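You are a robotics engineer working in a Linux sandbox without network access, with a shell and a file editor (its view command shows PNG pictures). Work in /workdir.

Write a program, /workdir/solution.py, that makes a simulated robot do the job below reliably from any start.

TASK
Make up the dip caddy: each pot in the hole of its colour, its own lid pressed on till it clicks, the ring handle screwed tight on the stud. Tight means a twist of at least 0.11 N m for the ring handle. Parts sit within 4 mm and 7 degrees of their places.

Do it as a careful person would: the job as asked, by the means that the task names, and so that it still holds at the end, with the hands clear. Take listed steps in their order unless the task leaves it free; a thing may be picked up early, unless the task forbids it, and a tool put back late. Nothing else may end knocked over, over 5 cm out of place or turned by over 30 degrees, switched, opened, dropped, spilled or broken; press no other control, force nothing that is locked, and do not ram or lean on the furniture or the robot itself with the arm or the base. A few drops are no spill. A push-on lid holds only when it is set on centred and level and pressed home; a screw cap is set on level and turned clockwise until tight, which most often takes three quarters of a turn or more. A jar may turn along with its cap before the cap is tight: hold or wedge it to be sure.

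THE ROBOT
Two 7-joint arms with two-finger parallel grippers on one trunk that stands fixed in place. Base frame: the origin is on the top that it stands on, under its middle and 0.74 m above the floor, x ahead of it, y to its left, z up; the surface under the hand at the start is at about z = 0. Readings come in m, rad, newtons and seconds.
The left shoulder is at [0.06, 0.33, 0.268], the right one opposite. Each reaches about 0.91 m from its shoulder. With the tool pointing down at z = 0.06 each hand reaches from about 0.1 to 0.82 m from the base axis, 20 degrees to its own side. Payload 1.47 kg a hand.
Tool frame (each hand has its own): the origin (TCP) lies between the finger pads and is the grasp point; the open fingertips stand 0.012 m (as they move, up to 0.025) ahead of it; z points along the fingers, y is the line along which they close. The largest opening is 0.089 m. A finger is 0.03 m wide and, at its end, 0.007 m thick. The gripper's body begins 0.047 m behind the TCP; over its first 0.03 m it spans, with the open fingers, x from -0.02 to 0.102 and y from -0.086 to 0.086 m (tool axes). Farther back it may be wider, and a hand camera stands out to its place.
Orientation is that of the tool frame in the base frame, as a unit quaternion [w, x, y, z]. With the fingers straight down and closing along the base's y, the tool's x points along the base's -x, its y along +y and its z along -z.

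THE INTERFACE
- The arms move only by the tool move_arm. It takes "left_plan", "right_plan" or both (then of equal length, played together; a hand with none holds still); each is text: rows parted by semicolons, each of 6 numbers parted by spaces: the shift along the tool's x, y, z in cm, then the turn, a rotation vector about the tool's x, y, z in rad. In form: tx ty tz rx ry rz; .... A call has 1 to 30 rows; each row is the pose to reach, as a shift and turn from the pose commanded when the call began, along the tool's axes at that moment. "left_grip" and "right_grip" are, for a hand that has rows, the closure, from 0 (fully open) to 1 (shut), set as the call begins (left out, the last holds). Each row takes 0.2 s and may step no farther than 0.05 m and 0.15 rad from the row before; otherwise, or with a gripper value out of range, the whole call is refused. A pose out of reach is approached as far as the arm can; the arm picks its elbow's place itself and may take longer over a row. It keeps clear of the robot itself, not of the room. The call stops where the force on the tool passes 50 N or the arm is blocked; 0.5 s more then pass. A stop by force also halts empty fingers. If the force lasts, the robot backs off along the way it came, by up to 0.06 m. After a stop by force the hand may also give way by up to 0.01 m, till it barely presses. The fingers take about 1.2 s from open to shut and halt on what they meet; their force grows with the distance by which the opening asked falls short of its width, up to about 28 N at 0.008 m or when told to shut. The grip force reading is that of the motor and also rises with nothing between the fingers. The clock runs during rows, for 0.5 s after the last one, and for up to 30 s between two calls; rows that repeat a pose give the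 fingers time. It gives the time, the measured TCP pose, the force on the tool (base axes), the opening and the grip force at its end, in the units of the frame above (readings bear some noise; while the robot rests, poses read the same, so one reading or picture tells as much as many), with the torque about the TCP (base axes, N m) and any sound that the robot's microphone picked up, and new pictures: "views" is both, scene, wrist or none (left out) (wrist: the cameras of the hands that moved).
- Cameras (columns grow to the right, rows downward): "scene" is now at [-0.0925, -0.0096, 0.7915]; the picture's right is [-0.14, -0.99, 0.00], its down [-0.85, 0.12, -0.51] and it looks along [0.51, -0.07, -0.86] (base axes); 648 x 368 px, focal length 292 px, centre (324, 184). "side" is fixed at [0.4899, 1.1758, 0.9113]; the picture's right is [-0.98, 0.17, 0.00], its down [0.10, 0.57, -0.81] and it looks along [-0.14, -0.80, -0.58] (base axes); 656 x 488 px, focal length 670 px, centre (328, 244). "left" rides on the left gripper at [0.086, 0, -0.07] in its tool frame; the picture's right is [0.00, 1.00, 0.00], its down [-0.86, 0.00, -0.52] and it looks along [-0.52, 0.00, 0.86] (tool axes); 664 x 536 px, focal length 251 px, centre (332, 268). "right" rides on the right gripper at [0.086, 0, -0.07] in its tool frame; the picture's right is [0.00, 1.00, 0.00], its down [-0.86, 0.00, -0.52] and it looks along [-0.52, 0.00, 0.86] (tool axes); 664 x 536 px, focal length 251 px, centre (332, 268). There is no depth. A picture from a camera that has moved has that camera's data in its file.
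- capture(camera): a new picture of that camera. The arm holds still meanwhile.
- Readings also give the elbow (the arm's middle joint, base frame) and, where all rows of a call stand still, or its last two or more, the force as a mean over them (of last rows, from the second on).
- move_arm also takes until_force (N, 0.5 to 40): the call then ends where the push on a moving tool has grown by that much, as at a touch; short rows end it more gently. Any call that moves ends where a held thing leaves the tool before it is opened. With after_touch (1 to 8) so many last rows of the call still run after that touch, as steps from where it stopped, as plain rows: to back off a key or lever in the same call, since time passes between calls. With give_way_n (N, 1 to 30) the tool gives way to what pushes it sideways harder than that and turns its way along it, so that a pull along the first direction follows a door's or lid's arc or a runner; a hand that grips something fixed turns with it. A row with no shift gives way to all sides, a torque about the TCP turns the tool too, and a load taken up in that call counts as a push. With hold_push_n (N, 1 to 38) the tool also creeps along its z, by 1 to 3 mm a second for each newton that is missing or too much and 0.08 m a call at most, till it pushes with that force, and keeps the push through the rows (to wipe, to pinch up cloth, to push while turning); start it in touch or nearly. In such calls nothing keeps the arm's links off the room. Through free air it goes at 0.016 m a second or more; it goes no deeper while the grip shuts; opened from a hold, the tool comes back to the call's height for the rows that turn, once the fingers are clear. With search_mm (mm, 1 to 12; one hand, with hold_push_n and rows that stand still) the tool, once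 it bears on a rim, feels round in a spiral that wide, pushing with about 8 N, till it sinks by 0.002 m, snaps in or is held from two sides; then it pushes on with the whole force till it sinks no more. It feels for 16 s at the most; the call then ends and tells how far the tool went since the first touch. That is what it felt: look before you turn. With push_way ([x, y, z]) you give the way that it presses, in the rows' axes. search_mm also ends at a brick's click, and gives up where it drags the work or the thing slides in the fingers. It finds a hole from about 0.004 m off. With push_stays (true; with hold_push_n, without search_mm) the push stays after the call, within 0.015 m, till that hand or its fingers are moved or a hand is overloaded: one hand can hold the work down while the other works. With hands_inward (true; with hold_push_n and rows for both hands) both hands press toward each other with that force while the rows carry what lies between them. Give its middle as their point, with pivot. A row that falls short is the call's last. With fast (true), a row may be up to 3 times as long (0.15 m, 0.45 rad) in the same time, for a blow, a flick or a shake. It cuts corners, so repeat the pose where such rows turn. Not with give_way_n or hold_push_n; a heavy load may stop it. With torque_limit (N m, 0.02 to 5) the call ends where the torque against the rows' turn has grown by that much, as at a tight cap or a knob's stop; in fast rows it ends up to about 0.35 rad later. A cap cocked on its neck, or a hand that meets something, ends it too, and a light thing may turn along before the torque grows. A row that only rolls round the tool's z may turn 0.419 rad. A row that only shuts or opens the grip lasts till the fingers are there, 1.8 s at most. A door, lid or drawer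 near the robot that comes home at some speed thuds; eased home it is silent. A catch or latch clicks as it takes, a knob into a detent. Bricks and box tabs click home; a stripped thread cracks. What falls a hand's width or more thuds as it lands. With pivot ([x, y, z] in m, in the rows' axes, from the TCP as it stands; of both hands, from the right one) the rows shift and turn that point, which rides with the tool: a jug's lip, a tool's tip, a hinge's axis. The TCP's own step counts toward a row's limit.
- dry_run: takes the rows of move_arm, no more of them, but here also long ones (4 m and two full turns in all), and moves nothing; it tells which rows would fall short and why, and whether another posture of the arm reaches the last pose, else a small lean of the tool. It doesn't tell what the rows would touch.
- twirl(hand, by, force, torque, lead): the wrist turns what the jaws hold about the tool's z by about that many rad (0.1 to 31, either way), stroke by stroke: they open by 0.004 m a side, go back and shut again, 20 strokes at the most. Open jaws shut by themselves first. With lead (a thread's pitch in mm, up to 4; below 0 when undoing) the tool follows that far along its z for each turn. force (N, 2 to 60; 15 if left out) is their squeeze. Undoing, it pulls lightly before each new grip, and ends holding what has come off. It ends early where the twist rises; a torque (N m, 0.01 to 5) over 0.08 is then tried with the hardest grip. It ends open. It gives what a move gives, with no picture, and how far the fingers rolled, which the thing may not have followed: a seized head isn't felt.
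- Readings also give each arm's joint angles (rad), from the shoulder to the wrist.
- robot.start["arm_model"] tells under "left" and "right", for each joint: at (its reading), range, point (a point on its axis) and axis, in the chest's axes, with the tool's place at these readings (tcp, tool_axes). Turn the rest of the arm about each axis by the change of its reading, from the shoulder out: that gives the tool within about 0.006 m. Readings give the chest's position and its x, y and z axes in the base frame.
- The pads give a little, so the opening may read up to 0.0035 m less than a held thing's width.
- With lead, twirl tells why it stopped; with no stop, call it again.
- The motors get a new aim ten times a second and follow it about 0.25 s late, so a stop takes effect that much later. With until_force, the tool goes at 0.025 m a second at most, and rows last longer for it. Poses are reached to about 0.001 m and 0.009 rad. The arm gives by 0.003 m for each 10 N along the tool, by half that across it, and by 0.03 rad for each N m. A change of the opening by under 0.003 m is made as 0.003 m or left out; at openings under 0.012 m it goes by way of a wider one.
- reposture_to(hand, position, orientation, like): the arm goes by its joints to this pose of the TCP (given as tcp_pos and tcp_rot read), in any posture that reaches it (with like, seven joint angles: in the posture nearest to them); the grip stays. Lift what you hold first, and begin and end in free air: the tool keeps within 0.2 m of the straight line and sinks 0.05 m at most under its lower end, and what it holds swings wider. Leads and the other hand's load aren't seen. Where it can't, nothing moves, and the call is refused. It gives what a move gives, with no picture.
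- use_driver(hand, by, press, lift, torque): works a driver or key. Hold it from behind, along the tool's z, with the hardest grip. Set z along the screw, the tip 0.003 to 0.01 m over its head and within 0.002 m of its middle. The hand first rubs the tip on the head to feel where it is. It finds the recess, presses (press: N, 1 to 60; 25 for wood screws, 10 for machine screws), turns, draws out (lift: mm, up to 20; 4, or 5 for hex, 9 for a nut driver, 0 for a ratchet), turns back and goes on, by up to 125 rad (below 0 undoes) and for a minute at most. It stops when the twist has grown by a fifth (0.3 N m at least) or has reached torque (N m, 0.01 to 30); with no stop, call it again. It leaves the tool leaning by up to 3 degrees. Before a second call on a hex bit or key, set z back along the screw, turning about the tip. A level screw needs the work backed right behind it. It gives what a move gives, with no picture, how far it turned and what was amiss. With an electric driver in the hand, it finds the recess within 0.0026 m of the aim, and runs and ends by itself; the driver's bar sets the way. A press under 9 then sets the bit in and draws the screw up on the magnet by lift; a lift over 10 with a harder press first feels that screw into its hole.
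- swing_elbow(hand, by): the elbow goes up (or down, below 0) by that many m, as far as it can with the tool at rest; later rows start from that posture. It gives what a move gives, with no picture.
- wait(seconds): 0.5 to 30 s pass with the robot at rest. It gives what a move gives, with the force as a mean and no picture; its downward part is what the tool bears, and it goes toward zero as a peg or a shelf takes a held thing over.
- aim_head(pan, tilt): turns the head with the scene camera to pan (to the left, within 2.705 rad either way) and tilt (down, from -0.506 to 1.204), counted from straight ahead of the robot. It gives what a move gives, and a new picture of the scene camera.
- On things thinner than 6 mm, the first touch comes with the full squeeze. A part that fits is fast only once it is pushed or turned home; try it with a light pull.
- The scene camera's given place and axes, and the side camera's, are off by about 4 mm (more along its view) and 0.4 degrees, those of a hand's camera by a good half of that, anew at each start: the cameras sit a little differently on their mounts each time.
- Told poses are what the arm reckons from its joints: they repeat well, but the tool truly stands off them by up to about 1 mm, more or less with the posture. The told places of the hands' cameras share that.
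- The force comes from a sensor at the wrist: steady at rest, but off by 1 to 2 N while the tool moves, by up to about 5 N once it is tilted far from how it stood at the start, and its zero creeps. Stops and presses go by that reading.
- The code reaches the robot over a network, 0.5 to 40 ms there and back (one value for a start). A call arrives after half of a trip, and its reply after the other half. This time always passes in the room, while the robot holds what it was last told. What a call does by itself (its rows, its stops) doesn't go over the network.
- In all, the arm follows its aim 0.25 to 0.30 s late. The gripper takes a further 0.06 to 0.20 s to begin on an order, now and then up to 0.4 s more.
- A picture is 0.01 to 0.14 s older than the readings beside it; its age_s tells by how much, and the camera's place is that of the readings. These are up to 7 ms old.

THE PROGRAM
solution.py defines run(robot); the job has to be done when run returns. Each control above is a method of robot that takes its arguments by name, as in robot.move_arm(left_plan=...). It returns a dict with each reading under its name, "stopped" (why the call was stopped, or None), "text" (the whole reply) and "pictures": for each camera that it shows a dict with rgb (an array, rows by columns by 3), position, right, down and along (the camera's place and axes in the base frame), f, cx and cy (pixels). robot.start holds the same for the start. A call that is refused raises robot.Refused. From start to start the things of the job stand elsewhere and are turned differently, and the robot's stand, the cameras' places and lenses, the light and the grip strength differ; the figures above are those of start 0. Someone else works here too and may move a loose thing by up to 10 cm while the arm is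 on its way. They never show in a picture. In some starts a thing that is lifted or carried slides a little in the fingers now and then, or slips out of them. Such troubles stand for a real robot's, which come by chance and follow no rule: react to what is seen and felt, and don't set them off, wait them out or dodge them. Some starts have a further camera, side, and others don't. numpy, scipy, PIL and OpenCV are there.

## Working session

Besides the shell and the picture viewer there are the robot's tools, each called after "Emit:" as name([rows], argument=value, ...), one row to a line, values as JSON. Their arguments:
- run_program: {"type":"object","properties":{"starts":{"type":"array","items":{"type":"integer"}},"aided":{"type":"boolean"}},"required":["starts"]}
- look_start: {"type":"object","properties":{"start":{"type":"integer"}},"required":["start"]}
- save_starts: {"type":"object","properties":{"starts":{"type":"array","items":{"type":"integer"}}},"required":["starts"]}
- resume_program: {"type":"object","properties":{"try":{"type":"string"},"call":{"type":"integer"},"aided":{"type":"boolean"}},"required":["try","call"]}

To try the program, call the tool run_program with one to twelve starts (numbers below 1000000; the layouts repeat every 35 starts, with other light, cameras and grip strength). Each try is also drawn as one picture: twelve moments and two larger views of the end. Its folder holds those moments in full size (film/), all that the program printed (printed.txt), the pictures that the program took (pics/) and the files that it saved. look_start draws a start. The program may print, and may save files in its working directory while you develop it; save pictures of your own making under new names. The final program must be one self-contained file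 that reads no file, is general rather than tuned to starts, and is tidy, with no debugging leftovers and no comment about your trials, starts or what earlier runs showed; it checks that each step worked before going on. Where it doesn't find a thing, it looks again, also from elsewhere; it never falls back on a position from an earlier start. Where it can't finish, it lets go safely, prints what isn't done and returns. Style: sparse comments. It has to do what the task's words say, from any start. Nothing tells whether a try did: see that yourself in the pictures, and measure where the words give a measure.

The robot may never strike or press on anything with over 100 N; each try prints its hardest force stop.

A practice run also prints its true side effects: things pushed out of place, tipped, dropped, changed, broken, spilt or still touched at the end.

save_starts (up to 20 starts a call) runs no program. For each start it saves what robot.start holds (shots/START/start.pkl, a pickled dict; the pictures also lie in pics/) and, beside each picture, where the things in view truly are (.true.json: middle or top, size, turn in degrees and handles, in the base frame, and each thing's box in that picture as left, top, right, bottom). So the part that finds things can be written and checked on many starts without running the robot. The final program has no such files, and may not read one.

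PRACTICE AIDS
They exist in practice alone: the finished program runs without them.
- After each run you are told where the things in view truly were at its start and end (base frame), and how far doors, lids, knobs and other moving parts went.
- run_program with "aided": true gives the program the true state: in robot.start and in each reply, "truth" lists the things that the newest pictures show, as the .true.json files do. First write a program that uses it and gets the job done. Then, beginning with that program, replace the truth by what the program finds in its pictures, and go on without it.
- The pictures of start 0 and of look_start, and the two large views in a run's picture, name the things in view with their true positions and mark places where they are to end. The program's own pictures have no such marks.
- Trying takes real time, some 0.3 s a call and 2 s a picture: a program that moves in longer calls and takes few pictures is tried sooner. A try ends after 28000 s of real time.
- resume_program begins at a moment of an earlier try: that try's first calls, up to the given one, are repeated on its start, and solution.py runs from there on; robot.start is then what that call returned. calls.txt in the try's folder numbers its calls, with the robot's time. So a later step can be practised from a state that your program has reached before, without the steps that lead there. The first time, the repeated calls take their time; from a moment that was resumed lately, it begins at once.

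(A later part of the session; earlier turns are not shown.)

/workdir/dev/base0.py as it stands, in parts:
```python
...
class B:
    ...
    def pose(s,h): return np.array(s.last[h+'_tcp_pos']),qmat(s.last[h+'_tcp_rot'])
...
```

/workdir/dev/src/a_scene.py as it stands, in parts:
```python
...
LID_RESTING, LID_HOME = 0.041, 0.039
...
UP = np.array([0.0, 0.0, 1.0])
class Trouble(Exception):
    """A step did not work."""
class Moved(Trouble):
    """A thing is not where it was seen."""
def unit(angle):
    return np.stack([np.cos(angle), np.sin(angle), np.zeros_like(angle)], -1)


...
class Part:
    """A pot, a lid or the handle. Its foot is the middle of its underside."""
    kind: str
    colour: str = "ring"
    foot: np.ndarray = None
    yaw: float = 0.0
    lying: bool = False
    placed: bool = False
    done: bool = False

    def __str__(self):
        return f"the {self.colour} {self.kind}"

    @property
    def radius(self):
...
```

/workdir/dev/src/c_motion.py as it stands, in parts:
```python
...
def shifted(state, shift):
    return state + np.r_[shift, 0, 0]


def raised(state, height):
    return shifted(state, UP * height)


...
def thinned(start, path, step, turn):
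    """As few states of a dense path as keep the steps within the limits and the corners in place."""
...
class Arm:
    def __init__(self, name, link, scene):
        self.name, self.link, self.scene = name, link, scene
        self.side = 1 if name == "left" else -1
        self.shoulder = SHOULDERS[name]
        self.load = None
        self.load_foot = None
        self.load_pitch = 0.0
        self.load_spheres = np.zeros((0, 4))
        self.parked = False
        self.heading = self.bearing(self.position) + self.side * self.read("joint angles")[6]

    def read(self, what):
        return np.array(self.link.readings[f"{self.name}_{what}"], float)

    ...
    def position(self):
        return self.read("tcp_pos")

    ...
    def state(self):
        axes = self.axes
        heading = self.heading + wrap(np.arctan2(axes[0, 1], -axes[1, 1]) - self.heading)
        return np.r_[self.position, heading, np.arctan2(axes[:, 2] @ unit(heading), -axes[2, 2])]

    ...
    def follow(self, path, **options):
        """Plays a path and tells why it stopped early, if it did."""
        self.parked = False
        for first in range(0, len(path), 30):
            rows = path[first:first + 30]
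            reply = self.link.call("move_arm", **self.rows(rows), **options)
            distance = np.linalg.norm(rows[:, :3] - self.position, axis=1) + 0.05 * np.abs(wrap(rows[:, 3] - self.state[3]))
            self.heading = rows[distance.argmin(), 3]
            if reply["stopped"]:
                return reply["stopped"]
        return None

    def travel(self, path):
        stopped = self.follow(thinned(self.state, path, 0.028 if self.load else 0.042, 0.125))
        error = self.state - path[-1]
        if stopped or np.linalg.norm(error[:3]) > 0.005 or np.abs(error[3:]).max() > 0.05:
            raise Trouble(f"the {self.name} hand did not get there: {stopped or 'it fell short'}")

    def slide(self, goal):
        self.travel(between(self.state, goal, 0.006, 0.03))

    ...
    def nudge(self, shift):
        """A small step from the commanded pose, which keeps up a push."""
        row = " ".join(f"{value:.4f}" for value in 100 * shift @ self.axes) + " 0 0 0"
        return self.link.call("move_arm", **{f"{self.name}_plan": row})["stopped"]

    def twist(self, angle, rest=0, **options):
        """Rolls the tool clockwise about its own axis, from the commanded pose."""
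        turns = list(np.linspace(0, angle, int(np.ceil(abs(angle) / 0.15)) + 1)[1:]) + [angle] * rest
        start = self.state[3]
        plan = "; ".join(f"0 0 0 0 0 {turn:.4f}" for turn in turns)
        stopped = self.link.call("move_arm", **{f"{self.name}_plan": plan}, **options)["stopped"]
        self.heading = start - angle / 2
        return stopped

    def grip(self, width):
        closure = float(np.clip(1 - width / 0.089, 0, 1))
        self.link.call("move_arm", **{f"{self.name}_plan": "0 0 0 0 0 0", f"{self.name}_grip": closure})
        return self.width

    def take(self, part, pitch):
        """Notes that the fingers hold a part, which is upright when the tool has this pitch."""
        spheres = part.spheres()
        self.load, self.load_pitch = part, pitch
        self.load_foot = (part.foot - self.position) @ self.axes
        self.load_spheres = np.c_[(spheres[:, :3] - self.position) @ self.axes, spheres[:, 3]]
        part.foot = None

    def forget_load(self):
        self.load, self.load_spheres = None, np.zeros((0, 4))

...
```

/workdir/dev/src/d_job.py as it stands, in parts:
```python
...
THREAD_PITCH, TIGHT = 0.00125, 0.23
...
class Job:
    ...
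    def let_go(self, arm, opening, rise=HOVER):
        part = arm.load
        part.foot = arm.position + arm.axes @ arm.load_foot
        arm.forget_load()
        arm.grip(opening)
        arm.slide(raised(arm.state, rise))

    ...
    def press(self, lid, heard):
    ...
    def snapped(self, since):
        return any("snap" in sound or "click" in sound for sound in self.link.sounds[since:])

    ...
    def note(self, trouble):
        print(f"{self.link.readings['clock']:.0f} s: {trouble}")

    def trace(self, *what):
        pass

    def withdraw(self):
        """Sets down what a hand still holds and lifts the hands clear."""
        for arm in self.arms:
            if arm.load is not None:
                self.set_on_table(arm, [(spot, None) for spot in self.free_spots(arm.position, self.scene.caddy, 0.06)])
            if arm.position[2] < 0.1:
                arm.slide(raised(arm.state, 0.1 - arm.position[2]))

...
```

```bash
cd /workdir && cat dev/src/d_job.py && cat dev/src/x_truth.py dev/src/y_debug.py dev/build.py
```

```text
# Openings of the fingers, m: before the grip, on the thing, and as asked for in the grip.
OPENINGS = {"pot": (0.063, 0.048, 0.0445), "lid": (0.070, 0.055, 0.048),
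            "shaft": (0.03, 0.008, 0.0), "ring": (0.04, 0.006, 0.0)}
PRESS_OPENING, PRESS_LIMIT = 0.016, 42.0
THREAD_PITCH, TIGHT = 0.00125, 0.23


@dataclass
class Grasp:
    arm: Arm
    state: np.ndarray
    put_pitch: float
    hold: str


class Job:
    def __init__(self, robot):
        self.link = Link(robot)
        self.scene = Scene()
        self.arms = [Arm(name, self.link, self.scene) for name in SHOULDERS]
        self.eyes = Eyes(self.link, self.scene)

    # Looking

    def use(self, arm):
        for other in self.arms:
            if other is not arm:
                other.park()

    def survey(self):
        """Looks over the whole table with both hands and the head."""
        pictures = []
        for arm in self.arms:
            self.use(arm)
            for bearing in (-0.8, 0.0, 0.8, 1.6):
                path = arm.plan(arm.from_polar([0.32, arm.side * bearing, 0.31, 0, 0.35]))
                if path is not None:
                    arm.travel(path)
                    pictures.append(self.eyes.look(arm))
            arm.park()
        pictures.append(self.eyes.look_down())
        self.eyes.take_stock(pictures)

    def calibrate(self, arm):
        """Finds how the hand's camera sits on its mount from views of the empty caddy."""
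        self.use(arm)
        pictures = []
        for twist, height in ((-1.6, 0.15), (0.0, 0.11), (1.6, 0.17), (-0.8, 0.22), (0.8, 0.22)):
            heading = arm.bearing(self.scene.caddy) + arm.side * twist
            polar = arm.to_polar(np.r_[self.scene.caddy[:2] - 0.04 * unit(heading)[:2], height, heading, 0])
            polar[0] = np.clip(polar[0], 0.26, 0.62)
            goal = arm.from_polar(polar)
            path = arm.plan(goal) if len(pictures) < 3 and arm.clearance(goal) > 0.015 else None
            if path is not None:
                arm.travel(path)
                pictures.append(self.eyes.look(arm))
        self.eyes.calibrate(arm, pictures)

    def search(self, part):
        self.survey()
        if part.foot is None:
            raise Trouble(f"{part} is nowhere to be seen")

    # Choosing how to take and put things

    def grasps(self, part, stand_up=False):
        if part.kind != "handle":
            point = part.foot + UP * (0.022 if part.kind == "pot" else 0.0015)
            return [Grasp(arm, pinch_state(point, OPENINGS[part.kind][1], heading, pitch), pitch, part.kind)
                    for arm in self.arms for heading in arm.headings(point) for pitch in PITCHES]
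        if not part.lying:
            return [Grasp(arm, np.r_[part.foot + HANDLE_H * UP, heading, 0], 0.0, "ring")
                    for arm in self.arms for heading in arm.headings(part.foot, 180, part.yaw)]
        grasps = []
        for arm in self.arms:
            for heading in arm.headings(part.foot, 180, part.yaw):
                to_ring = np.sign(np.cos(heading - part.yaw))
                pitches = np.radians([-16, -22] if to_ring > 0 else [55, 48, 62]) if stand_up else PITCHES
                for pitch in pitches:
                    point = part.foot + 0.049 * part.axis
                    point[2] -= 0.0075
                    put_pitch = pitch + stand_up * to_ring * (np.pi / 2 + HANDLE_DROOP)
                    grasps.append(Grasp(arm, pinch_state(point, 0.008, heading, pitch), put_pitch, "shaft"))
        return grasps

    @staticmethod
    def rated(arm, state, margin, **hand):
        """The cost of a state: awkward for the arm, leaning or close to other things."""
        strain = arm.strain(state) + arm.strain(raised(state, HOVER))
        if np.isinf(strain):
            return np.inf
        room = arm.clearance([state, raised(state, HOVER / 2), raised(state, HOVER)], **hand)
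        return strain / 2 + 60 * max(0.012 - room, 0) if room >= margin else np.inf

    def puts(self, arm, part, targets, in_tool, pitch, width):
        """States that set a held part's foot on one of the targets, each with its cost."""
        options = []
        for rank, (target, through) in enumerate(targets):
            for heading in arm.headings(target, 20) if through is None else arm.headings(target, 180, through):
                state = state_for(target, in_tool, heading, pitch)
                cost = self.rated(arm, state, 0.001, width=width, skip=(part, self.scene.pots.get(part.colour)),
                                  load=np.zeros((0, 4)))
                if np.isfinite(cost):
                    options.append((cost + 0.1 * rank, state, target))
        return sorted(options, key=lambda option: option[0])

    def free_spots(self, near, goal, room):
        """Bare places on the table that an arm which works well at goal can reach, close to near."""
        worker = min(self.arms, key=lambda arm: arm.strain(np.r_[goal[:2], 0.1, arm.bearing(goal), 0]))
        grid = np.mgrid[0.12:0.6:0.03, -0.45:0.46:0.03].reshape(2, -1).T + (0, self.scene.caddy[1])
        spots = np.c_[grid, np.zeros(len(grid))]
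        reach = np.linalg.norm(spots[:, :2] - worker.shoulder[:2], axis=1)
        gap = np.minimum(self.scene.gap(spots - UP), self.scene.gap(spots + 0.02 * UP) + 0.05)
        gap = np.minimum(gap, self.scene.furniture_gap(spots) - 0.01)
        spots = list(spots[(gap > room) & (reach > 0.26) & (reach < 0.6)])
        spots.sort(key=lambda spot: np.linalg.norm(spot[:2] - near[:2]) + np.linalg.norm(spot[:2] - goal[:2]))
        chosen = []
        for spot in spots:
            if all(np.linalg.norm(spot - other) > 0.08 for other in chosen):
                chosen.append(spot)
        return chosen[:8]

    # Taking and putting

    def pick(self, part, targets, stand_up=False):
        """Takes a part in a way that lets it be put on one of the targets; gives the arm, or None."""
        options, put_costs = [], {}
        for grasp in self.grasps(part, stand_up):
            arm, width = grasp.arm, OPENINGS[grasp.hold][0]
            cost = self.rated(arm, grasp.state, 0.003, width=width, skip=(part,)) + 2.5 * abs(grasp.state[4])
            key = arm, grasp.state[4], grasp.put_pitch, round(np.cos(grasp.state[3] - part.yaw)) * part.lying
            if np.isfinite(cost) and key not in put_costs:
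                in_tool = (part.foot - grasp.state[:3]) @ frame(grasp.state)
                put_costs[key] = self.puts(arm, part, targets, in_tool, grasp.put_pitch, width)
            if np.isfinite(cost) and put_costs[key]:
                options.append((cost + put_costs[key][0][0] + 0.15 * arm.parked, grasp, put_costs[key]))
        options.sort(key=lambda option: option[0])
        for arm in dict.fromkeys(grasp.arm for _, grasp, _ in options):
            self.use(arm)
            for _, grasp, puts in [option for option in options if option[1].arm is arm][:50]:
                seen = part.foot
                if self.reach_for(part, grasp, puts):
                    return arm
                if part.foot is None or np.linalg.norm(part.foot - seen) > 0.01:
                    raise Moved(f"{part} is not where it was")
        return None

    def reach_for(self, part, grasp, puts):
        arm, (opening, size, squeeze) = grasp.arm, OPENINGS[grasp.hold]
        if abs(arm.width - opening) > 0.003:
            arm.grip(opening)
        hover = raised(grasp.state, HOVER)
        path = arm.plan(hover, then=[between(hover, grasp.state, 0.01)])
        if path is None:
            return False
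        arm.travel(path)
        before, yaw = part.foot, part.yaw
        if not self.eyes.find(part, self.eyes.look(arm)) or np.linalg.norm(part.foot - before) > 0.01 \
                or abs(wrap(part.yaw - yaw)) > 0.2:
            raise Moved(f"{part} is not where it was")
        spin = wrap(part.yaw - yaw)
        state = np.r_[part.foot[:2] + turned(grasp.state[:2] - before[:2], spin),
                      grasp.state[2] + part.foot[2] - before[2], grasp.state[3] + spin, grasp.state[4]]
        if arm.clearance(state, skip=(part,)) < 0.0015:
            return False
        hover, spheres = raised(state, HOVER), part.spheres()
        load = np.c_[(spheres[:, :3] - state[:3]) @ frame(state), spheres[:, 3]]
        lift = [between(hover, state, 0.01), between(state, hover, 0.01)]
        if all(arm.plan(self.over(put), then=[between(self.over(put), put, 0.01)], start=hover, after=lift,
                        skip=(part,), load=load) is None for _, put, _ in puts[:12:2]):
            return False
        if arm.lower(state, 4.0) and arm.position[2] > state[2] + 0.002:
            raise Moved(f"the fingers met something on the way to {part}")
        if abs(arm.grip(squeeze) - size) > 0.0025:
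            raise Moved(f"the fingers did not shut on {part}")
        arm.take(part, grasp.put_pitch)
        arm.slide(hover)
        return True

    @staticmethod
    def over(put):
        return raised(put, 0.05)

    def carry(self, arm, targets):
        """Brings the load over one of the targets, and tells which."""
        part = arm.load
        puts = self.puts(arm, part, targets, arm.load_foot, arm.load_pitch, arm.width + 0.014)
        puts.sort(key=lambda put: put[0] + 0.1 * abs(arm.to_polar(put[1])[3] - arm.to_polar(arm.state)[3]))
        for _, put, target in puts[:40]:
            path = arm.plan(self.over(put), then=[between(self.over(put), put, 0.01)])
            if path is not None:
                arm.travel(path)
                return target
        raise Trouble(f"no way to carry {part} to its place")

    def aim(self, arm, target, through=None):
        """Carries the load over target(), a place on the caddy, and gives the state that sets it there."""
        for _ in range(4):
            planned = self.carry(arm, [(target(), through and through())])
            picture = self.eyes.look(arm)
            self.eyes.check_load(arm, picture)
            self.eyes.check_caddy(picture)
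            if np.linalg.norm(target() - planned) < 0.01:
                return state_for(target(), arm.load_foot, arm.state[3], arm.load_pitch)
        raise Trouble("the caddy does not stay in place")

    def let_go(self, arm, opening, rise=HOVER):
        part = arm.load
        part.foot = arm.position + arm.axes @ arm.load_foot
        arm.forget_load()
        arm.grip(opening)
        arm.slide(raised(arm.state, rise))

    def set_on_table(self, arm, targets):
        part = arm.load
        spot = self.carry(arm, targets)
        self.eyes.check_load(arm, self.eyes.look(arm))
        heading = arm.state[3]
        foot = spot + UP * (0.0158 if part.lying else 0)
        state = state_for(foot, arm.load_foot, heading, arm.load_pitch)
        if not arm.lower(raised(state, -0.008), 2.5) or arm.position[2] > state[2] + 0.008:
            raise Trouble(f"{part} did not come down on the table")
        if part.kind != "handle":
            self.let_go(arm, arm.width + 0.014)
        elif part.lying:
            part.yaw = heading + np.pi * (arm.load_spheres[-1, :3] @ arm.axes.T @ unit(heading) < 0)
            self.let_go(arm, 0.03)
        else:
            part.yaw = heading + np.pi / 2
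            self.let_go(arm, 0.04, 0.0)
            back = shifted(arm.state, -0.065 * unit(heading) + 0.02 * UP)
            arm.slide(back)
            arm.slide(raised(back, 0.1))
        part.foot[2] = foot[2]

    def fetch(self, part, target, through=None):
        """Takes a part for a place on the caddy, by way of the table where no arm can do it at once."""
        for _ in range(6):
            try:
                if part.foot is None:
                    self.search(part)
                if part.lying:
                    self.stand_up(part)
                    continue
                arm = self.pick(part, [(target(), through and through())])
                if arm:
                    return arm
                spots = [(spot, None) for spot in self.free_spots(part.foot, target(), 0.075)]
                arm = self.pick(part, spots)
                if arm is None:
                    raise Trouble(f"no hand can take {part}")
                self.set_on_table(arm, spots)
            except Moved as trouble:
                self.note(trouble)
                self.withdraw()
        raise Trouble(f"{part} could not be taken")

    def stand_up(self, handle):
        """Stands the lying handle on its knob, after laying it somewhere better if need be."""
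        spots = self.free_spots(handle.foot, self.scene.caddy, 0.08)
        targets = [(spot, None) for spot in spots]
        arm = self.pick(handle, targets, stand_up=True)
        if arm:
            handle.lying = False
            return self.set_on_table(arm, targets)
        targets = [(spot, yaw) for spot in self.free_spots(handle.foot, self.scene.caddy, 0.13)
                   for yaw in np.radians([0, 60, 120])]
        arm = self.pick(handle, targets)
        if arm is None:
            raise Trouble(f"no hand can take {handle}")
        self.set_on_table(arm, targets)

    # The three kinds of step

    def seat_pot(self, pot):
        def target():
            # The middle pots go a little outward, to leave the knob room between their lids.
            local = self.scene.holes[pot.colour]
            return to_world(self.scene.caddy, local * (1.025 if local[1] == 0 else 1), HOLE_FLOOR)

        arm = self.fetch(pot, target)
        for _ in range(3):
            state = self.aim(arm, target)
            if arm.lower(raised(state, -0.006), 3.0) and arm.position[2] < state[2] + 0.004:
                break
            arm.slide(self.over(state))
        else:
            raise Trouble(f"{pot} does not go into its hole")
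        self.let_go(arm, 0.06, 0.05)
        pot.foot[2] = HOLE_FLOOR
        picture = self.eyes.look(arm)
        self.eyes.check_caddy(picture)
        if not self.eyes.find(pot, picture) or np.linalg.norm(pot.foot - self.scene.hole(pot.colour)) > 0.004:
            raise Trouble(f"{pot} does not sit in its hole")
        pot.placed = pot.done = True

    def close_pot(self, lid):
        pot = self.scene.pots[lid.colour]

        def target():
            return np.r_[pot.foot[:2], LID_RESTING]

        heard = len(self.link.sounds)
        if not lid.placed:
            arm = self.fetch(lid, target)
            for _ in range(3):
                state = self.aim(arm, target)
                if arm.lower(raised(state, -0.005), 3.0) and arm.position[2] < state[2] + 0.0025:
                    break
                arm.slide(raised(state, 0.09))
                self.eyes.find(pot, self.eyes.look(arm))
            else:
                raise Trouble(f"{lid} does not settle on its pot")
            self.let_go(arm, 0.068, 0.04)
            lid.placed = True
            lid.foot[2] = LID_RESTING
        self.press(lid, heard)
        lid.done = True

    def press(self, lid, heard):
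        top = lid.foot + LID_H * UP
        options = []
        for arm in self.arms:
            for heading, pitch in itertools.product(arm.headings(top, through=arm.state[3]), PITCHES[:5]):
                state = pinch_state(top, PRESS_OPENING, heading, pitch)
                cost = self.rated(arm, state, 0.003, width=PRESS_OPENING, skip=(lid, self.scene.pots[lid.colour]))
                options.append((cost + 3 * abs(pitch) + 0.5 * arm.parked + 0.3 * min(abs(heading - arm.state[3]), 1),
                                arm, state))
        for cost, arm, state in sorted(options, key=lambda option: option[0])[:40]:
            self.use(arm)
            above = raised(state, 0.035)
            path = arm.plan(above, then=[between(above, raised(state, -0.004), 0.01)]) if np.isfinite(cost) else None
            if path is not None:
                break
        else:
            raise Trouble(f"no hand can press {lid}")
        arm.travel(path)
        picture = self.eyes.look(arm)
        self.eyes.check_caddy(picture)
        if not self.eyes.find(lid, picture) or np.linalg.norm((lid.foot - self.scene.hole(lid.colour))[:2]) > 0.006:
            lid.placed = False
            raise Trouble(f"{lid} is not on its pot")
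        arm.grip(PRESS_OPENING)
        state = pinch_state(np.r_[lid.foot[:2], LID_RESTING + LID_H], PRESS_OPENING, *state[3:])
        rest = arm.read("force")
        arm.lower(raised(state, -0.006), 4.0)
        self.trace("press touch", arm, arm.position[2] - state[2])
        for _ in range(14):
            force = arm.read("force") - rest
            if self.snapped(heard) or force[2] > PRESS_LIMIT - 3:
                break
            step = np.r_[0.00015 * force[:2], -min(0.0025, (PRESS_LIMIT - force[2]) * 0.0004)]
            if arm.nudge(step):
                break
        self.trace("pressed", arm, arm.position[2] - state[2])
        arm.slide(raised(state, 0.035))
        if not self.snapped(heard):
            lid.placed = False
            raise Trouble(f"{lid} did not click")
        lid.foot[2] = LID_HOME

    def snapped(self, since):
        return any("snap" in sound or "click" in sound for sound in self.link.sounds[since:])

    def mount_handle(self, handle):
        def target():
            return np.r_[self.scene.caddy[:2], KNOB_RESTING]

        arm = self.fetch(handle, target, lambda: self.scene.caddy[2] + np.pi / 2)
        self.eyes.check_load(arm, self.eyes.look(arm))
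        for _ in range(3):
            state = self.aim(arm, target, lambda: self.scene.caddy[2] + np.pi / 2)
            touched = arm.lower(raised(state, -0.006), 3.0)
            self.trace("knob down", arm, arm.position[2] - state[2])
            if touched and arm.position[2] < state[2] + 0.004:
                break
            arm.slide(self.over(state))
        else:
            raise Trouble("the handle does not go on the stud")
        self.screw(arm, handle)

    def screw(self, arm, handle):
        seat, turned_so_far = arm.state, 0.0
        middle = min(arm.headings(seat, 180, seat[3] + np.pi / 2), key=lambda h: abs(h - arm.bearing(seat)))
        handle.placed, handle.foot = True, np.r_[self.scene.caddy[:2], KNOB_RESTING]
        arm.forget_load()
        for _ in range(14):
            start = arm.state
            stroke = start[3] - (middle - np.pi / 2)
            if stroke > 0.5:
                stopped = arm.twist(stroke, hold_push_n=4, torque_limit=0.13)
                turned_so_far += start[3] - arm.state[3]
                self.trace(f"stroke {turned_so_far:.2f} {stopped}", arm, arm.position[2] - seat[2])
                if stopped:
                    break
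            arm.grip(0.066)
            depth = THREAD_PITCH * turned_so_far / (2 * np.pi)
            arm.slide(np.r_[seat[:2], seat[2] - depth, middle + np.pi / 2, 0])
            arm.grip(0)
        else:
            raise Trouble("the handle does not get tight")
        for _ in range(14):
            arm.twist(0.05, rest=2)
            self.trace("tighten", arm, arm.read("moment")[2])
            if arm.read("moment")[2] > TIGHT:
                break
        arm.grip(0.066)
        arm.slide(raised(arm.state, 0.05))
        handle.done = True

    # The whole job

    def note(self, trouble):
        print(f"{self.link.readings['clock']:.0f} s: {trouble}")

    def trace(self, *what):
        pass

    def withdraw(self):
        """Sets down what a hand still holds and lifts the hands clear."""
        for arm in self.arms:
            if arm.load is not None:
                self.set_on_table(arm, [(spot, None) for spot in self.free_spots(arm.position, self.scene.caddy, 0.06)])
            if arm.position[2] < 0.1:
                arm.slide(raised(arm.state, 0.1 - arm.position[2]))

    def attempt(self, step, part):
        for _ in range(3):
            try:
                return step(part)
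            except Trouble as trouble:
                self.note(trouble)
                self.withdraw()

    def run(self):
        for arm in self.arms:
            arm.slide(raised(arm.state, max(0.31 - arm.position[2], 0)))
        self.survey()
        for arm in self.arms[::-1]:
            self.calibrate(arm)
        for pot in self.scene.pots.values():
            self.attempt(self.seat_pot, pot)
        for lid in self.scene.lids.values():
            if self.scene.pots[lid.colour].done:
                self.attempt(self.close_pot, lid)
        self.attempt(self.mount_handle, self.scene.handle)
        for arm in self.arms:
            arm.park()
        left = [str(part) for part in self.scene.parts if not part.done]
        print("Not done: " + ", ".join(left) if left else "The caddy is made up.")


def run(robot):
    Job(robot).run()


import json, time
NAMES = dict(zip(COLOURS, "garlic hot herb almond gravy mustard".split()))
def true_name(part):
    return "ring handle" if part.kind == "handle" else f"{part.colour} dip lid" if part.kind == "lid" else f"{NAMES[part.colour]} dip pot"
def true_foot(t, part):
    c = np.array(t["centre"], float)
    if part.kind != "handle":
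        return c - UP * part.height / 2, 0.0, False
    if t["tilt"] > 45:
        yaw = np.radians(t["yaw"] - 90)
        ax = unit(yaw) * np.cos(HANDLE_DROOP) - UP * np.sin(HANDLE_DROOP)
        return c - 0.063 * ax + UP * (0.0158 - 0.0177), yaw, True
    return c - 0.063 * UP, np.radians(t["yaw"]), False

class Eyes:
    def __init__(self, link, scene):
        self.link, self.scene, self.truth = link, scene, {}
    def shot(self, camera, arm=None):
        import inspect
        r = self.link.call("capture", camera=camera)
        seen = {t["name"]: t for t in r["truth"]}
        self.truth.update(seen)
        st = inspect.stack()
        part = next((f.frame.f_locals[k] for f in st for k in ("part", "pot", "lid", "handle") if isinstance(f.frame.f_locals.get(k), Part)), None)
        with open("meta.jsonl", "a") as f:
            f.write(json.dumps(dict(camera=camera, tag=st[2].function, part=str(arm.load if arm and arm.load else part), held=bool(arm and arm.load), truth=self.truth, seen=list(seen),
                readings={k: v for k, v in self.link.readings.items() if k.startswith(("left_", "right_", "clock"))})) + "\n")
        return seen
    def look(self, arm): return self.shot(arm.name, arm)
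    def look_down(self):
        self.link.call("aim_head", pan=0.0, tilt=1.15)
        return self.shot("scene")
    def take_stock(self, pictures):
        self.check_caddy(None)
        self.scene.holes = dict(zip(COLOURS, HOLES))
        t = self.truth["leaflet"]; self.scene.leaflet = np.r_[t["centre"][:2], np.radians(t["yaw"] + 90)]
        for part in self.scene.parts:
            if not part.placed and true_name(part) in self.truth:
                part.foot, part.yaw, part.lying = true_foot(self.truth[true_name(part)], part)
    def calibrate(self, arm, pictures): pass
    def check_caddy(self, picture):
        t = self.truth["black dip caddy"]; self.scene.set_caddy(np.r_[t["centre"][:2], np.radians(t["yaw"] + 90)])
    def find(self, part, picture):
        if true_name(part) not in picture:
            part.foot = None; return False
        for p in self.scene.parts:
            if p is part or (p.foot is not None and not p.placed and true_name(p) in picture):
                yaw = p.yaw
                p.foot, p.yaw, p.lying = true_foot(picture[true_name(p)], p)
                if p.kind == "handle" and not p.lying: p.yaw = yaw + wrap(2 * (p.yaw - yaw)) / 2
        return True
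    def check_load(self, arm, picture):
        t = picture.get(true_name(arm.load))
        if t is None: raise Trouble("load not seen")
        new = (true_foot(t, arm.load)[0] - arm.position) @ arm.axes
        d = new - arm.load_foot
        if np.linalg.norm(d) > 0.002 or t["tilt"] not in (0, 97): print("   load shifted", arm.load, (d * 1000).round(1), "tilt", t["tilt"])
        arm.load_foot = new


import time as _t
def _trace(self, what, arm, v):
    print(f"   {self.link.readings['clock']:.0f} {what} {v:.4f} F {arm.read('force')} M {arm.read('moment')[2]}")
Job.trace = _trace
_reach = Job.reach_for
def _reach_for(self, part, grasp, puts):
    n = Arm.dry
    ok = _reach(self, part, grasp, puts)
    p = grasp.arm.to_polar(grasp.state)
    if ok: print(f"{self.link.readings['clock']:.0f} took {part} {grasp.arm.name} r {p[0]:.2f} twist {np.degrees(p[3]):.0f} pitch {np.degrees(p[4]):.0f} w {grasp.arm.width} dry {Arm.dry} real {_t.time() - _T0:.0f}")
    return ok
Job.reach_for = _reach_for
Arm.dry = 0
_reh = Arm.rehearse
def _rehearse(self, *paths):
    Arm.dry += 1
    o = _reh(self, *paths)
    if o:
        p = self.to_polar(paths[-1][-1])
        open("dry.txt", "a").write(f"{self.link.readings['clock']:.0f} {self.name} r {p[0]:.2f} b {np.degrees(p[1]):.0f} z {p[2]:.2f} tw {np.degrees(p[3]):.0f} p {np.degrees(p[4]):.0f} {o[29:]}\n")
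    return o
Arm.rehearse = _rehearse
_call = Link.call
def _call2(self, control, **a):
    r = _call(self, control, **a)
    if r.get("heard") and r["heard"] != "snap" or (r.get("stopped") and "asked" not in r["stopped"]): print("   !!", self.readings["clock"], control, r.get("heard"), r.get("stopped"))
    return r
Link.call = _call2
_T0 = _t.time()
import sys
mode=sys.argv[1]
parts={'aided':['a_scene','c_motion','d_job','x_truth','y_debug'],'log':['a_scene','b_vision','c_motion','d_job','y_debug','z_log'],'final':['a_scene','b_vision','c_motion','d_job']}[mode]
src=''.join(open(f'/workdir/dev/src/{p}.py').read() for p in parts)
if len(sys.argv)>2: src+=open(sys.argv[2]).read()
open('/workdir/solution.py','w').write(src); compile(src,'solution.py','exec'); print(mode,len(src.splitlines()),'lines')
```

```bash
cd /workdir && ls runs/011_start0 && cut -c1-220 runs/011_start0/printed.txt | head -90 && cat dev/geo.py dev/cam.py dev/ld.py
```

```text
calls.txt
dry.txt
film
film.png
meta.jsonl
pics
printed.txt
solution.py
85 took the white pot left r 0.43 twist -4 pitch 0 w 0.0477 dry 20 real 83
   load shifted the white pot [0.8 0.6 0.2] tilt 1
104 took the red pot left r 0.27 twist 2 pitch 0 w 0.0477 dry 23 real 106
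123 took the green pot left r 0.37 twist -29 pitch 0 w 0.0474 dry 26 real 130
   load shifted the green pot [ 0.2  0.2 -0.9] tilt 1
144 took the orange pot left r 0.40 twist -4 pitch 0 w 0.0474 dry 29 real 156
163 took the brown pot left r 0.32 twist 6 pitch 0 w 0.0477 dry 32 real 179
182 took the yellow pot left r 0.50 twist -19 pitch 0 w 0.0477 dry 35 real 202
208 s: the fingers did not shut on the white lid
211 s: the white lid is not where it was
222 took the white lid right r 0.29 twist -19 pitch 0 w 0.0557 dry 42 real 246
   238 press touch -0.0006 F [ 0.4 -0.2  0.3] M 0.01
   241 pressed -0.0020 F [-3.1 -4.3 15.7] M 0.0
241 s: the right hand did not get there: it fell short
   246 press touch -0.0015 F [-0.3  0.   0.7] M 0.0
   255 pressed -0.0024 F [-3.9 -4.9 40. ] M 0.04
   !! 256.2 move_arm None stopped in row 1 (right hand): the held thing left the tool; the commanded pose is now the measured one
256 s: the right hand did not get there: stopped in row 1 (right hand): the held thing left the tool; the commanded pose is now the measured one
   262 press touch -0.0015 F [-0.5 -0.2  0.7] M 0.01
   272 pressed -0.0039 F [-3.1 -5.8 42.5] M 0.04
   !! 272.4 move_arm None stopped in row 1 (right hand): the held thing left the tool; the commanded pose is now the measured one
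272 s: the right hand did not get there: stopped in row 1 (right hand): the held thing left the tool; the commanded pose is now the measured one
287 took the red lid right r 0.50 twist 0 pitch 0 w 0.0557 dry 48 real 331
   304 press touch -0.0005 F [-0.6 -0.2  0.8] M 0.0
   308 pressed -0.0023 F [-5.8 -4.6 24.1] M -0.01
309 s: the right hand did not get there: it fell short
   314 press touch -0.0016 F [-0.3 -0.1  0.4] M 0.01
   323 pressed -0.0030 F [-4.2 -4.8 43.3] M 0.04
   !! 323.5 move_arm None stopped in row 1 (right hand): the held thing left the tool; the commanded pose is now the measured one
324 s: the right hand did not get there: stopped in row 1 (right hand): the held thing left the tool; the commanded pose is now the measured one
   329 press touch -0.0015 F [-0.1 -0.1  0.5] M 0.0
   337 pressed -0.0024 F [-3.9 -4.8 42.5] M 0.01
   !! 338.1 move_arm None stopped in row 1 (right hand): the held thing left the tool; the commanded pose is now the measured one
338 s: the right hand did not get there: stopped in row 1 (right hand): the held thing left the tool; the commanded pose is now the measured one
351 took the green lid right r 0.19 twist -2 pitch 0 w 0.055 dry 54 real 416
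   load shifted the green lid [0.3 0.9 0.6] tilt 1
   365 press touch 0.0000 F [-0.3  0.1  0.8] M 0.01
   369 pressed -0.0020 F [-4.9 -2.8 27. ] M -0.01
369 s: the right hand did not get there: it fell short
   375 press touch -0.0014 F [-0.4 -0.1  0.8] M 0.01
   382 pressed -0.0023 F [-5.  -4.6 41.9] M -0.04
   !! 382.5 move_arm None stopped in row 1 (right hand): the held thing left the tool; the commanded pose is now the measured one
382 s: the right hand did not get there: stopped in row 1 (right hand): the held thing left the tool; the commanded pose is now the measured one
   388 press touch -0.0014 F [-0.5 -0.2  0.8] M 0.0
   395 pressed -0.0024 F [-4.4 -4.6 40.4] M 0.0
   !! 395.5 move_arm None stopped in row 1 (right hand): the held thing left the tool; the commanded pose is now the measured one
396 s: the right hand did not get there: stopped in row 1 (right hand): the held thing left the tool; the commanded pose is now the measured one
408 took the orange lid right r 0.18 twist 7 pitch -12 w 0.0544 dry 60 real 495
   426 press touch 0.0001 F [ 0.3 -0.1  0.4] M 0.01
   428 pressed -0.0015 F [-0.8 -3.6 19.9] M 0.0
429 s: the right hand did not get there: it fell short
   434 press touch -0.0010 F [-0.4 -0.4  0.9] M 0.0
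   442 pressed -0.0024 F [-1.4 -4.3 39.9] M -0.02
   !! 442.6 move_arm None stopped in row 1 (right hand): the held thing left the tool; the commanded pose is now the measured one
443 s: the right hand did not get there: stopped in row 1 (right hand): the held thing left the tool; the commanded pose is now the measured one
   448 press touch -0.0010 F [-0.2 -0.5  0.8] M 0.0
   !! 457.1 move_arm None stopped in row 1 (right hand): the force on the tool passed its limit at 55 N (the readings are from after the stop); the commanded pose is now the measured one
   457 pressed -0.0011 F [-0.2 -1.7  4.8] M 0.0
458 s: the orange lid did not click
472 took the brown lid right r 0.41 twist 2 pitch 0 w 0.0557 dry 66 real 587
   load shifted the brown lid [-0.4  0.8 -0.7] tilt 1
   488 press touch -0.0001 F [-0.1 -0.2  0.6] M 0.0
   490 pressed -0.0020 F [-1.9 -3.  16.6] M -0.01
491 s: the right hand did not get there: it fell short
   496 press touch -0.0011 F [-0.7 -0.2  1.2] M 0.0
   504 pressed -0.0021 F [-3.6 -6.1 45.4] M 0.01
   !! 504.5 move_arm None stopped in row 1 (right hand): the held thing left the tool; the commanded pose is now the measured one
504 s: the right hand did not get there: stopped in row 1 (right hand): the held thing left the tool; the commanded pose is now the measured one
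   510 press touch -0.0013 F [-0.4 -0.1  1. ] M 0.0
   517 pressed -0.0024 F [-2.9 -6.6 42.4] M -0.02
   !! 517.9 move_arm None stopped in row 1 (right hand): the held thing left the tool; the commanded pose is now the measured one
518 s: the right hand did not get there: stopped in row 1 (right hand): the held thing left the tool; the commanded pose is now the measured one
532 took the yellow lid right r 0.42 twist 123 pitch 0 w 0.0557 dry 72 real 676
   548 press touch 0.0000 F [-0.8  0.   1.7] M 0.0
   550 pressed -0.0020 F [-3.8 -3.9 23.4] M 0.01
551 s: the right hand did not get there: it fell short
   556 press touch -0.0015 F [-0.8 -0.1  1.3] M 0.01
   563 pressed -0.0033 F [-6.5 -4.4 44.1] M 0.01
   !! 563.6 move_arm None stopped in row 1 (right hand): the held thing left the tool; the commanded pose is now the measured one
564 s: the right hand did not get there: stopped in row 1 (right hand): the held thing left the tool; the commanded pose is now the measured one
   570 press touch -0.0015 F [-0.6 -0.1  0.7] M 0.01
   576 pressed -0.0024 F [-4.7 -3.5 41.2] M 0.0
   !! 576.4 move_arm None stopped in row 1 (right hand): the held thing left the tool; the commanded pose is now the measured one
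576 s: the right hand did not get there: stopped in row 1 (right hand): the held thing left the tool; the commanded pose is now the measured one
592 took the ring handle right r 0.27 twist -101 pitch -16 w 0.008 dry 79 real 768
603 s: the right hand did not get there: it fell short
   !! 608.5 move_arm thud None
616 s: the ring handle is not where it was
634 took the ring handle right r 0.26 twist 73 pitch 0 w 0.0058 dry 87 real 817
   load shifted the ring handle [0.2 0.  0.2] tilt 1
import sys; sys.path.insert(0,'/workdir/dev')
from cam import *
from scipy.optimize import least_squares
from scipy.spatial.transform import Rotation as Rot
from scipy.ndimage import gaussian_filter1d
def sample(p,X):
    uv=proj(p,X).astype(np.float32)-0.5
    return cv2.remap(p['rgb'].astype(np.float32),uv[...,0],uv[...,1],cv2.INTER_LINEAR,borderValue=(np.nan,)*3)
def edges(p,P,N,reach):
    t=np.linspace(-reach,reach,41)
    S=sample(p,P[:,None]+t[None,:,None]*N[:,None])
    g=np.linalg.norm(gaussian_filter1d(S,1.5,axis=1,order=1),axis=2); g=np.nan_to_num(g)
    k=g[:,1:-1].argmax(1)+1; i=np.arange(len(P)); a,b,c=g[i,k-1],g[i,k],g[i,k+1]
    off=t[k]+(t[1]-t[0])*.5*(a-c)/np.minimum(a-2*b+c,-1e-6)
    uv=proj(p,P+off[:,None]*N); ok=(b>1.0)&(b>=a)&(b>=c)&(uv[:,1]<305)&np.isfinite(S).all((1,2))
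    return uv,ok
P='/workdir/runs/003_start0/pics/'
pics=[loadpic(P+n+'_right.png') for n in('000','010','012','014','018','021')]
def adj(p,h):
    R=np.array([p['right'],p['down'],p['along']]).T; R=Rot.from_matrix(R).as_matrix()
    q=dict(p); q['position']=np.array(p['position'])+R@h[:3]; R=R@Rot.from_rotvec(h[3:6]).as_matrix()
    q['right'],q['down'],q['along']=R.T; q['f']=p['f']*(1+h[6]); return q
x=np.array([.29,-.05,0,.025,.08,.045,.031,.022,.128,.092, 0,0,0,0,0,0,0])
A=np.linspace(0,2*np.pi,48,endpoint=False); C=np.c_[np.cos(A),np.sin(A),0*A]
for it,reach in enumerate([.006,.004,.003,.002,.002]):
    obs=[]
    Rz=Rot.from_euler('z',x[2]).as_matrix(); o=np.array([x[0],x[1],x[3]])
    for pi,p in enumerate(pics):
        q=adj(p,x[10:])
        for i in(-1,1):
            for j in(-1,0,1):
                c=o+Rz@[i*x[5],j*x[4],0]
                for k in(6,7):
                    uv,ok=edges(q,c+x[k]*C,C,reach); obs.append((pi,i,j,k,uv[ok]))
    def res(x):
        Rz=Rot.from_euler('z',x[2]).as_matrix(); o=np.array([x[0],x[1],x[3]]); r=[]
        qs=[adj(p,x[10:]) for p in pics]
        for pi,i,j,k,uv in obs:
            if len(uv)==0: continue
            c=o+Rz@[i*x[5],j*x[4],0]; X=back(qs[pi],uv,x[3])
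            r.append((np.linalg.norm(X-c,axis=1)-x[k])/np.linalg.norm(X-qs[pi]['position'],axis=1)*250)
        return np.r_[np.concatenate(r),x[10:13]/.003,x[13:16]/.005,x[16]/.01]
    s=least_squares(res,x,loss='cauchy',f_scale=.5,x_scale=.001); x=s.x
    print(np.round(x*1000,2),np.median(abs(s.fun)))
np.save('/workdir/dev/h0.npy',x[10:])
def ortho(q,c,half,z,res=.0004):
    g=np.arange(-half,half,res); X=np.stack(np.broadcast_arrays(c[0]-g[:,None],c[1]-g[None,:],z),-1); return np.nan_to_num(sample(q,X)).astype(np.uint8)
q=adj(pics[2],x[10:])
for nm,uv in dict(a=(50,104),b=(621,101)).items(): print(nm,back(q,np.array(uv)+.5,x[3]))
ims=[ortho(adj(pics[1],x[10:]),(.29,-.05),.14,x[3],.0005),ortho(adj(pics[4],x[10:]),(.323,-.28),.07,.01,.00025)]
cv2.imwrite('/workdir/dev/m.jpg',np.hstack([i[:560,:560] for i in ims])[...,::-1])
def tri(obs):
    A=np.zeros((3,3));b=np.zeros(3)
    for q,uv in obs:
        d=back(q,np.array(uv,float),0)-q['position']; d/=np.linalg.norm(d); M=np.eye(3)-np.outer(d,d); A+=M;b+=M@q['position']
    return np.linalg.solve(A,b)
import numpy as np, cv2, json
def loadpic(f):
    p=json.load(open(f[:-4]+'.json')); p['rgb']=cv2.imread(f)[...,::-1].copy(); return p
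def proj(p,X):
    d=np.asarray(X)-p['position']; z=d@np.array(p['along'])
    return np.stack([p['cx']+p['f']*(d@np.array(p['right']))/z,p['cy']+p['f']*(d@np.array(p['down']))/z],-1)
def back(p,uv,z):
    uv=np.asarray(uv,float); r=np.array(p['along'])+(uv[...,:1]-p['cx'])/p['f']*np.array(p['right'])+(uv[...,1:]-p['cy'])/p['f']*np.array(p['down'])
    return np.array(p['position'])+r*((z-p['position'][2])/r[...,2:])
import pickle, json, glob, numpy as np
def load(s):
    d=pickle.load(open(f'/workdir/shots/{s}/start.pkl','rb'))
    T={}
    for f in sorted(glob.glob(f'/workdir/shots/{s}/pics/*.true.json')):
        for t in json.load(open(f))['things']:
            T.setdefault(t['name'],t)
    return d,T
```

```bash
cd /workdir && python3 - <<'EOF'
import re
p='dev/src/c_motion.py'; s=open(p).read()
s=s.replace('''            if reply["stopped"]:
                return reply["stopped"]
        return None

    def travel(self, path):
        stopped = self.follow(thinned(self.state, path, 0.028 if self.load else 0.042, 0.125))
        error = self.state - path[-1]
        if stopped or np.linalg.norm(error[:3]) > 0.005 or np.abs(error[3:]).max() > 0.05:
            raise Trouble(f"the {self.name} hand did not get there: {stopped or 'it fell short'}")
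''','''            self.feel_load()
            if reply["stopped"]:
                return reply["stopped"]
        return None

    def feel_load(self):
        if self.load and self.width < self.load_width - 0.002:
            part = self.load
            part.last_seen = self.position
            self.forget_load()
            raise Moved(f"{part} slipped out of the fingers")

    def misses(self, state, shift=0.004, turn=0.05):
        error = self.state - state
        return np.linalg.norm(error[:3]) > shift or np.abs(error[3:]).max() > turn

    def travel(self, path):
        stopped = self.follow(thinned(self.state, path, 0.028 if self.load else 0.042, 0.125))
        if not stopped and self.misses(path[-1]) and not self.misses(path[-1], 0.015, 0.1):
            stopped = self.follow(path[-1:])
        if stopped or self.misses(path[-1]):
            raise Trouble(f"the {self.name} hand did not get there: {stopped or 'it fell short'}")
''')
s=s.replace('''    def twist(self, angle, rest=0, **options):
        """Rolls the tool clockwise about its own axis, from the commanded pose."""
        turns = list(np.linspace(0, angle, int(np.ceil(abs(angle) / 0.15)) + 1)[1:]) + [angle] * rest''','''    def twist(self, angle, step=0.15, rest=0, **options):
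        """Rolls the tool clockwise about its own axis, from the commanded pose."""
        turns = list(np.linspace(0, angle, int(np.ceil(abs(angle) / step)) + 1)[1:]) + [angle] * rest''')
s=s.replace('''        self.load, self.load_pitch = part, pitch
''','''        self.load, self.load_pitch, self.load_width = part, pitch, self.width
''')
s=s.replace('''        self.load_pitch = 0.0
''','''        self.load_pitch = self.load_width = 0.0
''')
open(p,'w').write(s)
p='dev/src/a_scene.py'; s=open(p).read()
s=s.replace('''    foot: np.ndarray = None
''','''    foot: np.ndarray = None
    last_seen: np.ndarray = None
''')
open(p,'w').write(s)
p='dev/src/d_job.py'; s=open(p).read()
s=s.replace('''skip=(part,)) + 2.5 * abs(grasp.state[4])
''','''skip=(part,))
            cost += 2.5 * max(abs(grasp.state[4]), abs(grasp.put_pitch))
''')
s=s.replace('''            self.let_go(arm, 0.04, 0.0)
            back = shifted(arm.state, -0.065 * unit(heading) + 0.02 * UP)
            arm.slide(back)
            arm.slide(raised(back, 0.1))
''','''            self.let_go(arm, 0.075, 0.11)
''')
s=s.replace('''        self.trace("press touch", arm, arm.position[2] - state[2])
        for _ in range(14):''','''        self.trace("press touch", arm, arm.position[2] - state[2])
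        pushed = np.zeros(3)
        for _ in range(16):''')
s=s.replace('''            if arm.nudge(step):
                break
        self.trace("pressed", arm, arm.position[2] - state[2])
        arm.slide(raised(state, 0.035))
        if not self.snapped(heard):
            lid.placed = False
            raise Trouble(f"{lid} did not click")
        lid.foot[2] = LID_HOME
''','''            pushed += step
            if arm.nudge(step):
                pushed[:] = 0
                break
        self.trace("pressed", arm, arm.position[2] - state[2])
        lid.placed = lid.done = self.snapped(heard)
        lid.foot[2] = LID_HOME if lid.done else LID_RESTING
        arm.nudge(0.001 * UP - pushed)
        arm.slide(raised(state, 0.035))
        if not lid.done:
            raise Trouble(f"{lid} did not click")
''')
s=s.replace('''        self.press(lid, heard)
        lid.done = True
''','''        self.press(lid, heard)
''')
s=s.replace('''            arm.grip(0.066)
            depth = THREAD_PITCH * turned_so_far / (2 * np.pi)
            arm.slide(np.r_[seat[:2], seat[2] - depth, middle + np.pi / 2, 0])
''','''            arm.grip(0.066)
            arm.twist(arm.state[3] - (middle + np.pi / 2), step=0.35)
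            depth = THREAD_PITCH * turned_so_far / (2 * np.pi)
            arm.slide(np.r_[seat[:2], seat[2] - depth, middle + np.pi / 2, 0])
''')
s=s.replace('''        for _ in range(3):
            try:
                return step(part)
            except Trouble as trouble:
                self.note(trouble)
                self.withdraw()
''','''        for _ in range(4):
            try:
                self.withdraw()
                if not part.done:
                    step(part)
                return
            except Trouble as trouble:
                self.note(trouble)
''')
s=s.replace('''            if arm.position[2] < 0.1:
                arm.slide(raised(arm.state, 0.1 - arm.position[2]))''','''            if arm.position[2] < 0.085:
                arm.slide(raised(arm.state, 0.1 - arm.position[2]))''')
open(p,'w').write(s)
p='dev/src/y_debug.py'; s=open(p).read()
s+='''
_feel = Arm.feel_load
def _feel2(self):
    if self.load and self.width < self.load_width - 0.002:
        print("   LOST", self.load, self.position.round(3), self.width)
        self.link.robot.capture(camera=self.name)
    _feel(self)
Arm.feel_load = _feel2
'''
open(p,'w').write(s)
EOF
python3 dev/build.py aided
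```

```text
aided 1029 lines
```

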